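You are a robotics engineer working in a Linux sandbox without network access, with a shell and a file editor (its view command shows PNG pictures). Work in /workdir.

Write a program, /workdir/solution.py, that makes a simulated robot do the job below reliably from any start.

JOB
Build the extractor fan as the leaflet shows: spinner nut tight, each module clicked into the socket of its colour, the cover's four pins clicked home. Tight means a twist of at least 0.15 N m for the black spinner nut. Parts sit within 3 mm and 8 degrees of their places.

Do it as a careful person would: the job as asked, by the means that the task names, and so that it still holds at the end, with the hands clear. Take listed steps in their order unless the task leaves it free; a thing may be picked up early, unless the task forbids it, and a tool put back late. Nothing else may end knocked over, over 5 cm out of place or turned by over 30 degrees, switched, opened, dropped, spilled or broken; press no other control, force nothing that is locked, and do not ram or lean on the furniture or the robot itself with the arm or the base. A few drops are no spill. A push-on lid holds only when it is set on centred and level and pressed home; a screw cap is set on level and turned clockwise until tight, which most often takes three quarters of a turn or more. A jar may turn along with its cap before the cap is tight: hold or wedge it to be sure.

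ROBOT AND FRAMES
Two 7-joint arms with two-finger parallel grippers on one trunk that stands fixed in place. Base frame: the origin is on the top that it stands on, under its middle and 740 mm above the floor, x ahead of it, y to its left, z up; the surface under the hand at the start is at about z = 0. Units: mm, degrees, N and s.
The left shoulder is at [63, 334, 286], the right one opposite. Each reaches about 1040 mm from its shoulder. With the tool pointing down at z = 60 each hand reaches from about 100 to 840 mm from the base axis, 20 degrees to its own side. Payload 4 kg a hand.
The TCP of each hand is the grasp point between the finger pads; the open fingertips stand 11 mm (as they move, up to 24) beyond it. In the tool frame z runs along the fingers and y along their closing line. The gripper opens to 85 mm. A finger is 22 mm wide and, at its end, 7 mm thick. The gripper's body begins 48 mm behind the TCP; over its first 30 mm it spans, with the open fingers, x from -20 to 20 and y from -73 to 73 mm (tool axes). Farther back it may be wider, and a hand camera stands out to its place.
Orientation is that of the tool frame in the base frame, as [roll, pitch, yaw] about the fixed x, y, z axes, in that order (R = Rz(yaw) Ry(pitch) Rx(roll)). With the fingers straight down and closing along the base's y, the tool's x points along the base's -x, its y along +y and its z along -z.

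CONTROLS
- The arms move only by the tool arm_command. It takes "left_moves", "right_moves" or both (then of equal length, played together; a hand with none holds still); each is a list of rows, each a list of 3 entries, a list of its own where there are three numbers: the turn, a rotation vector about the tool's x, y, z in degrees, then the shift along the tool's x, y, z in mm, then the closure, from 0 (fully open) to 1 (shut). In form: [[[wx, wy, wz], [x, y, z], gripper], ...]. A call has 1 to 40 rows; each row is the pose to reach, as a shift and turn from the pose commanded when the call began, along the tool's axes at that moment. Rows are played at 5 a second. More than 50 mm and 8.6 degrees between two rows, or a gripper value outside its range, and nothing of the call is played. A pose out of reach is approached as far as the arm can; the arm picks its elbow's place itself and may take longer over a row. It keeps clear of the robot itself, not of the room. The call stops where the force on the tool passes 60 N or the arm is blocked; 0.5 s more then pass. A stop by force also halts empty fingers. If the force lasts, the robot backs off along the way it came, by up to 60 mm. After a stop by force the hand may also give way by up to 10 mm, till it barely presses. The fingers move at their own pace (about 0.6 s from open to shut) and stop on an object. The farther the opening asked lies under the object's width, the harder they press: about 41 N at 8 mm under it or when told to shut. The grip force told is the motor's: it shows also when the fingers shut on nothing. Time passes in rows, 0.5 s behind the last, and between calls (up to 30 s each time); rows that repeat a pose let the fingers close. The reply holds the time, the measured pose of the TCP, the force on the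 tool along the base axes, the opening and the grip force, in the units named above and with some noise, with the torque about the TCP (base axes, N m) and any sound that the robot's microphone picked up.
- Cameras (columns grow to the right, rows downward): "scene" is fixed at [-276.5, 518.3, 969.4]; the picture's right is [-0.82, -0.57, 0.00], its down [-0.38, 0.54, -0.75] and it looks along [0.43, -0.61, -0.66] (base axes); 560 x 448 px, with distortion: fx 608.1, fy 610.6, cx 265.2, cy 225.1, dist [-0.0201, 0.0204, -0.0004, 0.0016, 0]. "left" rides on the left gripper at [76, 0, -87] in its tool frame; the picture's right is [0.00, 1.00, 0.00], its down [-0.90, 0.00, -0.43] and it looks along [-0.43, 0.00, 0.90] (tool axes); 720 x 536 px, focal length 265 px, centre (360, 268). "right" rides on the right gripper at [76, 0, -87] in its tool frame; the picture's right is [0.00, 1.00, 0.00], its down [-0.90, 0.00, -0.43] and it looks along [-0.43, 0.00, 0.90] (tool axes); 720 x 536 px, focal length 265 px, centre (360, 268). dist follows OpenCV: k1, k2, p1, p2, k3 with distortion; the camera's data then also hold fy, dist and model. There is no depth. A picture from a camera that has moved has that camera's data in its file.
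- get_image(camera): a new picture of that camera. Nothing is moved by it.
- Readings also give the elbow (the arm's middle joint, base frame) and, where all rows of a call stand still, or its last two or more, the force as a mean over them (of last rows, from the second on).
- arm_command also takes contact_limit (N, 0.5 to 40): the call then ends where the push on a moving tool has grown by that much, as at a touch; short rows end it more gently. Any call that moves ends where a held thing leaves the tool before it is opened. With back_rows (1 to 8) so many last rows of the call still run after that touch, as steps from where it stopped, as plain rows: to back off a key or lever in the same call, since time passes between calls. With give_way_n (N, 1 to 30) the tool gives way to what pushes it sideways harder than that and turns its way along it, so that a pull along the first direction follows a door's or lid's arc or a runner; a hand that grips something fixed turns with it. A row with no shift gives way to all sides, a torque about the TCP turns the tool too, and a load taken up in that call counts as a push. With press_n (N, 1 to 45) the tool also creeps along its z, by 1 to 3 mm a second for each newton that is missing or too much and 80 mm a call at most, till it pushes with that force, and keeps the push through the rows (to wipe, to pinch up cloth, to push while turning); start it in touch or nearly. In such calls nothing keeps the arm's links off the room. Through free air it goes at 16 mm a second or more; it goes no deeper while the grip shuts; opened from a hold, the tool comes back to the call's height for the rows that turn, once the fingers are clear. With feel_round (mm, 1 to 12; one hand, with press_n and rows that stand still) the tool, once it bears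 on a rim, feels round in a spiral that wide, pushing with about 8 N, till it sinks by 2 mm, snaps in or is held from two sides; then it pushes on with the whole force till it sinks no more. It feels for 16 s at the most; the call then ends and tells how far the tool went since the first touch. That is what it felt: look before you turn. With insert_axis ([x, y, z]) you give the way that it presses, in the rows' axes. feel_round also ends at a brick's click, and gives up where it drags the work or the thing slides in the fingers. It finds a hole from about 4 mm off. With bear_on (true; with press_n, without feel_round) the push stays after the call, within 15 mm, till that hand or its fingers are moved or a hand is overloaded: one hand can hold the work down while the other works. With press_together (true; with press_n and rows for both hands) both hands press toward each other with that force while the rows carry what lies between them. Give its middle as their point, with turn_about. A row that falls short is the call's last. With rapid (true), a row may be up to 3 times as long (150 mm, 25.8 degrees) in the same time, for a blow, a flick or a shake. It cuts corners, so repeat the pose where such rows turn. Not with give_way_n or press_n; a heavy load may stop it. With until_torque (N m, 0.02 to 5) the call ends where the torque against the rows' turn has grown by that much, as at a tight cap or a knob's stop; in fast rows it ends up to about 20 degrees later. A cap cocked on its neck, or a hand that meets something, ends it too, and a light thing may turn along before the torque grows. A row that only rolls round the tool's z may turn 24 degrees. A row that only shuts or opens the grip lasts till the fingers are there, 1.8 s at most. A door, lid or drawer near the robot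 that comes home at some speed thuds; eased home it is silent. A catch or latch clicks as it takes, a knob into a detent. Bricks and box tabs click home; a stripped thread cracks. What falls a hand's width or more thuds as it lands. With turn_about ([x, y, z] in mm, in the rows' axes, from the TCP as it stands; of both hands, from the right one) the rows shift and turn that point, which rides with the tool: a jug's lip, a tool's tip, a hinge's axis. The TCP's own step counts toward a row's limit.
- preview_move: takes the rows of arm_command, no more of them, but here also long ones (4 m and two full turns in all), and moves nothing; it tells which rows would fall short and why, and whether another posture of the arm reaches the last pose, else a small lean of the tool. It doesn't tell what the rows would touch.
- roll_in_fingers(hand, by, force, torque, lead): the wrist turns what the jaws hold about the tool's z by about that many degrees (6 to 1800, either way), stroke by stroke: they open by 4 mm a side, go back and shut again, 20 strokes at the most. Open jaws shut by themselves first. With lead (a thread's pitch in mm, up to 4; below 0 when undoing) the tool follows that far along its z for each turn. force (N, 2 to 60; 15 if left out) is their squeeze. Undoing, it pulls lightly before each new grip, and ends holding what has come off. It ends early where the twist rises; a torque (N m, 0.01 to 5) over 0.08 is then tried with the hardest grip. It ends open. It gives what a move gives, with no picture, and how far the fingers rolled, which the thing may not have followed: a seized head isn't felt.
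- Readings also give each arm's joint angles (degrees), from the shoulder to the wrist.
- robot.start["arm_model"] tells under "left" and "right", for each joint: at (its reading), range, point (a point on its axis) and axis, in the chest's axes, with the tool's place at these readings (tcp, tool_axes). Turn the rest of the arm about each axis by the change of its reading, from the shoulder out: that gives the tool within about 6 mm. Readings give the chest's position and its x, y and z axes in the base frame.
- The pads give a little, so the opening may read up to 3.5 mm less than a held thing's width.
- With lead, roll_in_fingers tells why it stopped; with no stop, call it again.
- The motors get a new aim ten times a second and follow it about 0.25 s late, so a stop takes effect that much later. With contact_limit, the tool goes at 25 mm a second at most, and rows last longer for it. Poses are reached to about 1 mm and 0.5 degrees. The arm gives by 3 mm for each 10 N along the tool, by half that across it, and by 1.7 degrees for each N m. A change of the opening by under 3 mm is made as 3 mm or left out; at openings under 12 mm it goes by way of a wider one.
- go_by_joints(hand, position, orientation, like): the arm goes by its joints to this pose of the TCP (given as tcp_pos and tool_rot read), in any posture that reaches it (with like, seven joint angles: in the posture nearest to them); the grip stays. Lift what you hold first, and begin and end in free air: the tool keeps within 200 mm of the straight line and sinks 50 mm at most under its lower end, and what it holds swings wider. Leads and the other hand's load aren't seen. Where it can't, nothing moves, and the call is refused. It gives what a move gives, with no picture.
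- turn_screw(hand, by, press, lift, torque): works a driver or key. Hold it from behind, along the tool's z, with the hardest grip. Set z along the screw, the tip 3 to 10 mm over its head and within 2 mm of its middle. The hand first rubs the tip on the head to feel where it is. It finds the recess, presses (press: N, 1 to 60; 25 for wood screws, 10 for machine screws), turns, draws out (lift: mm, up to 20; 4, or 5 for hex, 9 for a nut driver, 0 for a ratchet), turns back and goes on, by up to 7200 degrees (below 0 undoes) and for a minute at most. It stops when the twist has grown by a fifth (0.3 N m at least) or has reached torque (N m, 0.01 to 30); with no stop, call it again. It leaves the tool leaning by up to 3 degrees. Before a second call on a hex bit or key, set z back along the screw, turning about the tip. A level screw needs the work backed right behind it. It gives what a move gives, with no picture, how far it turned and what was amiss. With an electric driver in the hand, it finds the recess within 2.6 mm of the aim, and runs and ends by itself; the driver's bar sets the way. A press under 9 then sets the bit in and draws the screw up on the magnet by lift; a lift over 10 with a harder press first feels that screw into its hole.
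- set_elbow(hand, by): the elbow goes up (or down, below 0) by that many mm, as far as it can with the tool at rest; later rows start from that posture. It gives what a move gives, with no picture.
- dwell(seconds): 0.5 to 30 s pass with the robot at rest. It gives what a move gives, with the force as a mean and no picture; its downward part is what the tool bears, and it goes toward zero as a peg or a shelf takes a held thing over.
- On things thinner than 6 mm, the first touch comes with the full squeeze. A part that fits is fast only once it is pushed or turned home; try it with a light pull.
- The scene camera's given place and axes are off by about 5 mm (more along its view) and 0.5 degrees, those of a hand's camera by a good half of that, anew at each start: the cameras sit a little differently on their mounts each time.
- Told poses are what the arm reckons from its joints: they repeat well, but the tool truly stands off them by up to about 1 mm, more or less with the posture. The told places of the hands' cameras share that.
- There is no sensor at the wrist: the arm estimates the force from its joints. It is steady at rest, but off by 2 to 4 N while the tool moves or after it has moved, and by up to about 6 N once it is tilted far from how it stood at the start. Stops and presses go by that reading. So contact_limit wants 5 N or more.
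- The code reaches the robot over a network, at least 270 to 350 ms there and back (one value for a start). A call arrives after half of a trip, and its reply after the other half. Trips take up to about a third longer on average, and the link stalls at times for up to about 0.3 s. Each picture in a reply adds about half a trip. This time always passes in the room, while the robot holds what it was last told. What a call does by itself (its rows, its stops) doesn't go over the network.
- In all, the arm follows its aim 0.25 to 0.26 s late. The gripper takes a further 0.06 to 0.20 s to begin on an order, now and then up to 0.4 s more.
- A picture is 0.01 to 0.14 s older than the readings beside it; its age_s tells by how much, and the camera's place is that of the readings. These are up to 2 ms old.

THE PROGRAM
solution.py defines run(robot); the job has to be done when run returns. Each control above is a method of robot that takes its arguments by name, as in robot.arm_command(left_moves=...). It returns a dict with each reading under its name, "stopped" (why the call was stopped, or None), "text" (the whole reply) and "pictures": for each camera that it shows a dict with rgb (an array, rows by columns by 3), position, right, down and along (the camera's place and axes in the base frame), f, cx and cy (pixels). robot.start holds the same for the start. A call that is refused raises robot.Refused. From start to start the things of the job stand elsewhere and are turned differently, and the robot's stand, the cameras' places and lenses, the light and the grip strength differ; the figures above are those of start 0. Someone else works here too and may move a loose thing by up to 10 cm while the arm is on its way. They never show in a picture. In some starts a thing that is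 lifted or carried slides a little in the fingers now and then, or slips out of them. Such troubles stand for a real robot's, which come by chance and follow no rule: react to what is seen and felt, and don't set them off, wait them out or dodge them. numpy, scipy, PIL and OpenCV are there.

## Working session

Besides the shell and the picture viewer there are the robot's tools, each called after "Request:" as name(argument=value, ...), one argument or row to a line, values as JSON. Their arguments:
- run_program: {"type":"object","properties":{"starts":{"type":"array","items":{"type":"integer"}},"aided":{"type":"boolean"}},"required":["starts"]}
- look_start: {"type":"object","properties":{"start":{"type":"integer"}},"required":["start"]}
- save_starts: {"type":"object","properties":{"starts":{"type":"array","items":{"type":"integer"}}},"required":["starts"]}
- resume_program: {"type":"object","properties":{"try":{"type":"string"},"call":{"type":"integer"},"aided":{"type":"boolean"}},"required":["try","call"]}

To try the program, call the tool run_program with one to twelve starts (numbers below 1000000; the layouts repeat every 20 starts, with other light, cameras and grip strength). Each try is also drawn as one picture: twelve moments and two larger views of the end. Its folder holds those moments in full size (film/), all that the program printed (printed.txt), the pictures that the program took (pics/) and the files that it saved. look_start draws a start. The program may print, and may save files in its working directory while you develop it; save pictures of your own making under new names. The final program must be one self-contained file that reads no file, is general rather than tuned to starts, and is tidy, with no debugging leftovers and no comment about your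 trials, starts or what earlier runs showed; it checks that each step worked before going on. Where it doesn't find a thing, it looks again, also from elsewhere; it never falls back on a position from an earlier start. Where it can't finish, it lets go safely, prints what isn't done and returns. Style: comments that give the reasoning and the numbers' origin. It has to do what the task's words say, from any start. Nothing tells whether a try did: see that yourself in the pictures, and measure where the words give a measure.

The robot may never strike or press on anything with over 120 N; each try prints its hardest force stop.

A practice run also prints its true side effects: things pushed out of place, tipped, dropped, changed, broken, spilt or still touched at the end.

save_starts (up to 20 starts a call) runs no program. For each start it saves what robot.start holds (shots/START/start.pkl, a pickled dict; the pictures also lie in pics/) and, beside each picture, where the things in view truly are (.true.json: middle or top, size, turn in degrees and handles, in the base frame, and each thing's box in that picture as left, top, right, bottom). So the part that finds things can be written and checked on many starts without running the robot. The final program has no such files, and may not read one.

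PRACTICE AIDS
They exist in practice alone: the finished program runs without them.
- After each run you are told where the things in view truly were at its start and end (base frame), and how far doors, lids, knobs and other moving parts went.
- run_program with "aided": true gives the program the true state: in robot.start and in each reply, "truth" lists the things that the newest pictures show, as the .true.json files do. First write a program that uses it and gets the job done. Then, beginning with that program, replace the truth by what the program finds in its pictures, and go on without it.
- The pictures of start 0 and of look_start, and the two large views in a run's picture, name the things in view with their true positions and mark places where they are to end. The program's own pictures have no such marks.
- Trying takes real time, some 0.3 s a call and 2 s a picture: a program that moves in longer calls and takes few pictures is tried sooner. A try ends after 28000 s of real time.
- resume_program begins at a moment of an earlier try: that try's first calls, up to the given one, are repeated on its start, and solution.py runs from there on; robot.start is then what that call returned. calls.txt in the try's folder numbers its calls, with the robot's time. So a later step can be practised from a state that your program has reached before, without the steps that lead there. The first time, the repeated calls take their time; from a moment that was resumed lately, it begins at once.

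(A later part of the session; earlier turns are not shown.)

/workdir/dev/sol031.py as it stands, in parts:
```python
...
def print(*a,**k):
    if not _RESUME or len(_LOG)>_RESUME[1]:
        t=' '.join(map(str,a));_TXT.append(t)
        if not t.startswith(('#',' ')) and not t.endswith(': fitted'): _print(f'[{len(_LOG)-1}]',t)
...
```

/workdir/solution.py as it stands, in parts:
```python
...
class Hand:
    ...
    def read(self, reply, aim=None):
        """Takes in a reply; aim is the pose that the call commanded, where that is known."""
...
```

```bash
cd /workdir && cmp solution.py dev/final_070.py && echo "same as the tested build" && python3 -c "import ast;ast.parse(open('solution.py').read());print('parses')" && wc -l solution.py && grep -nE "open\(|np\.load|imread|pickle|truth" solution.py | head
```

```text
same as the tested build
parses
1636 solution.py
```

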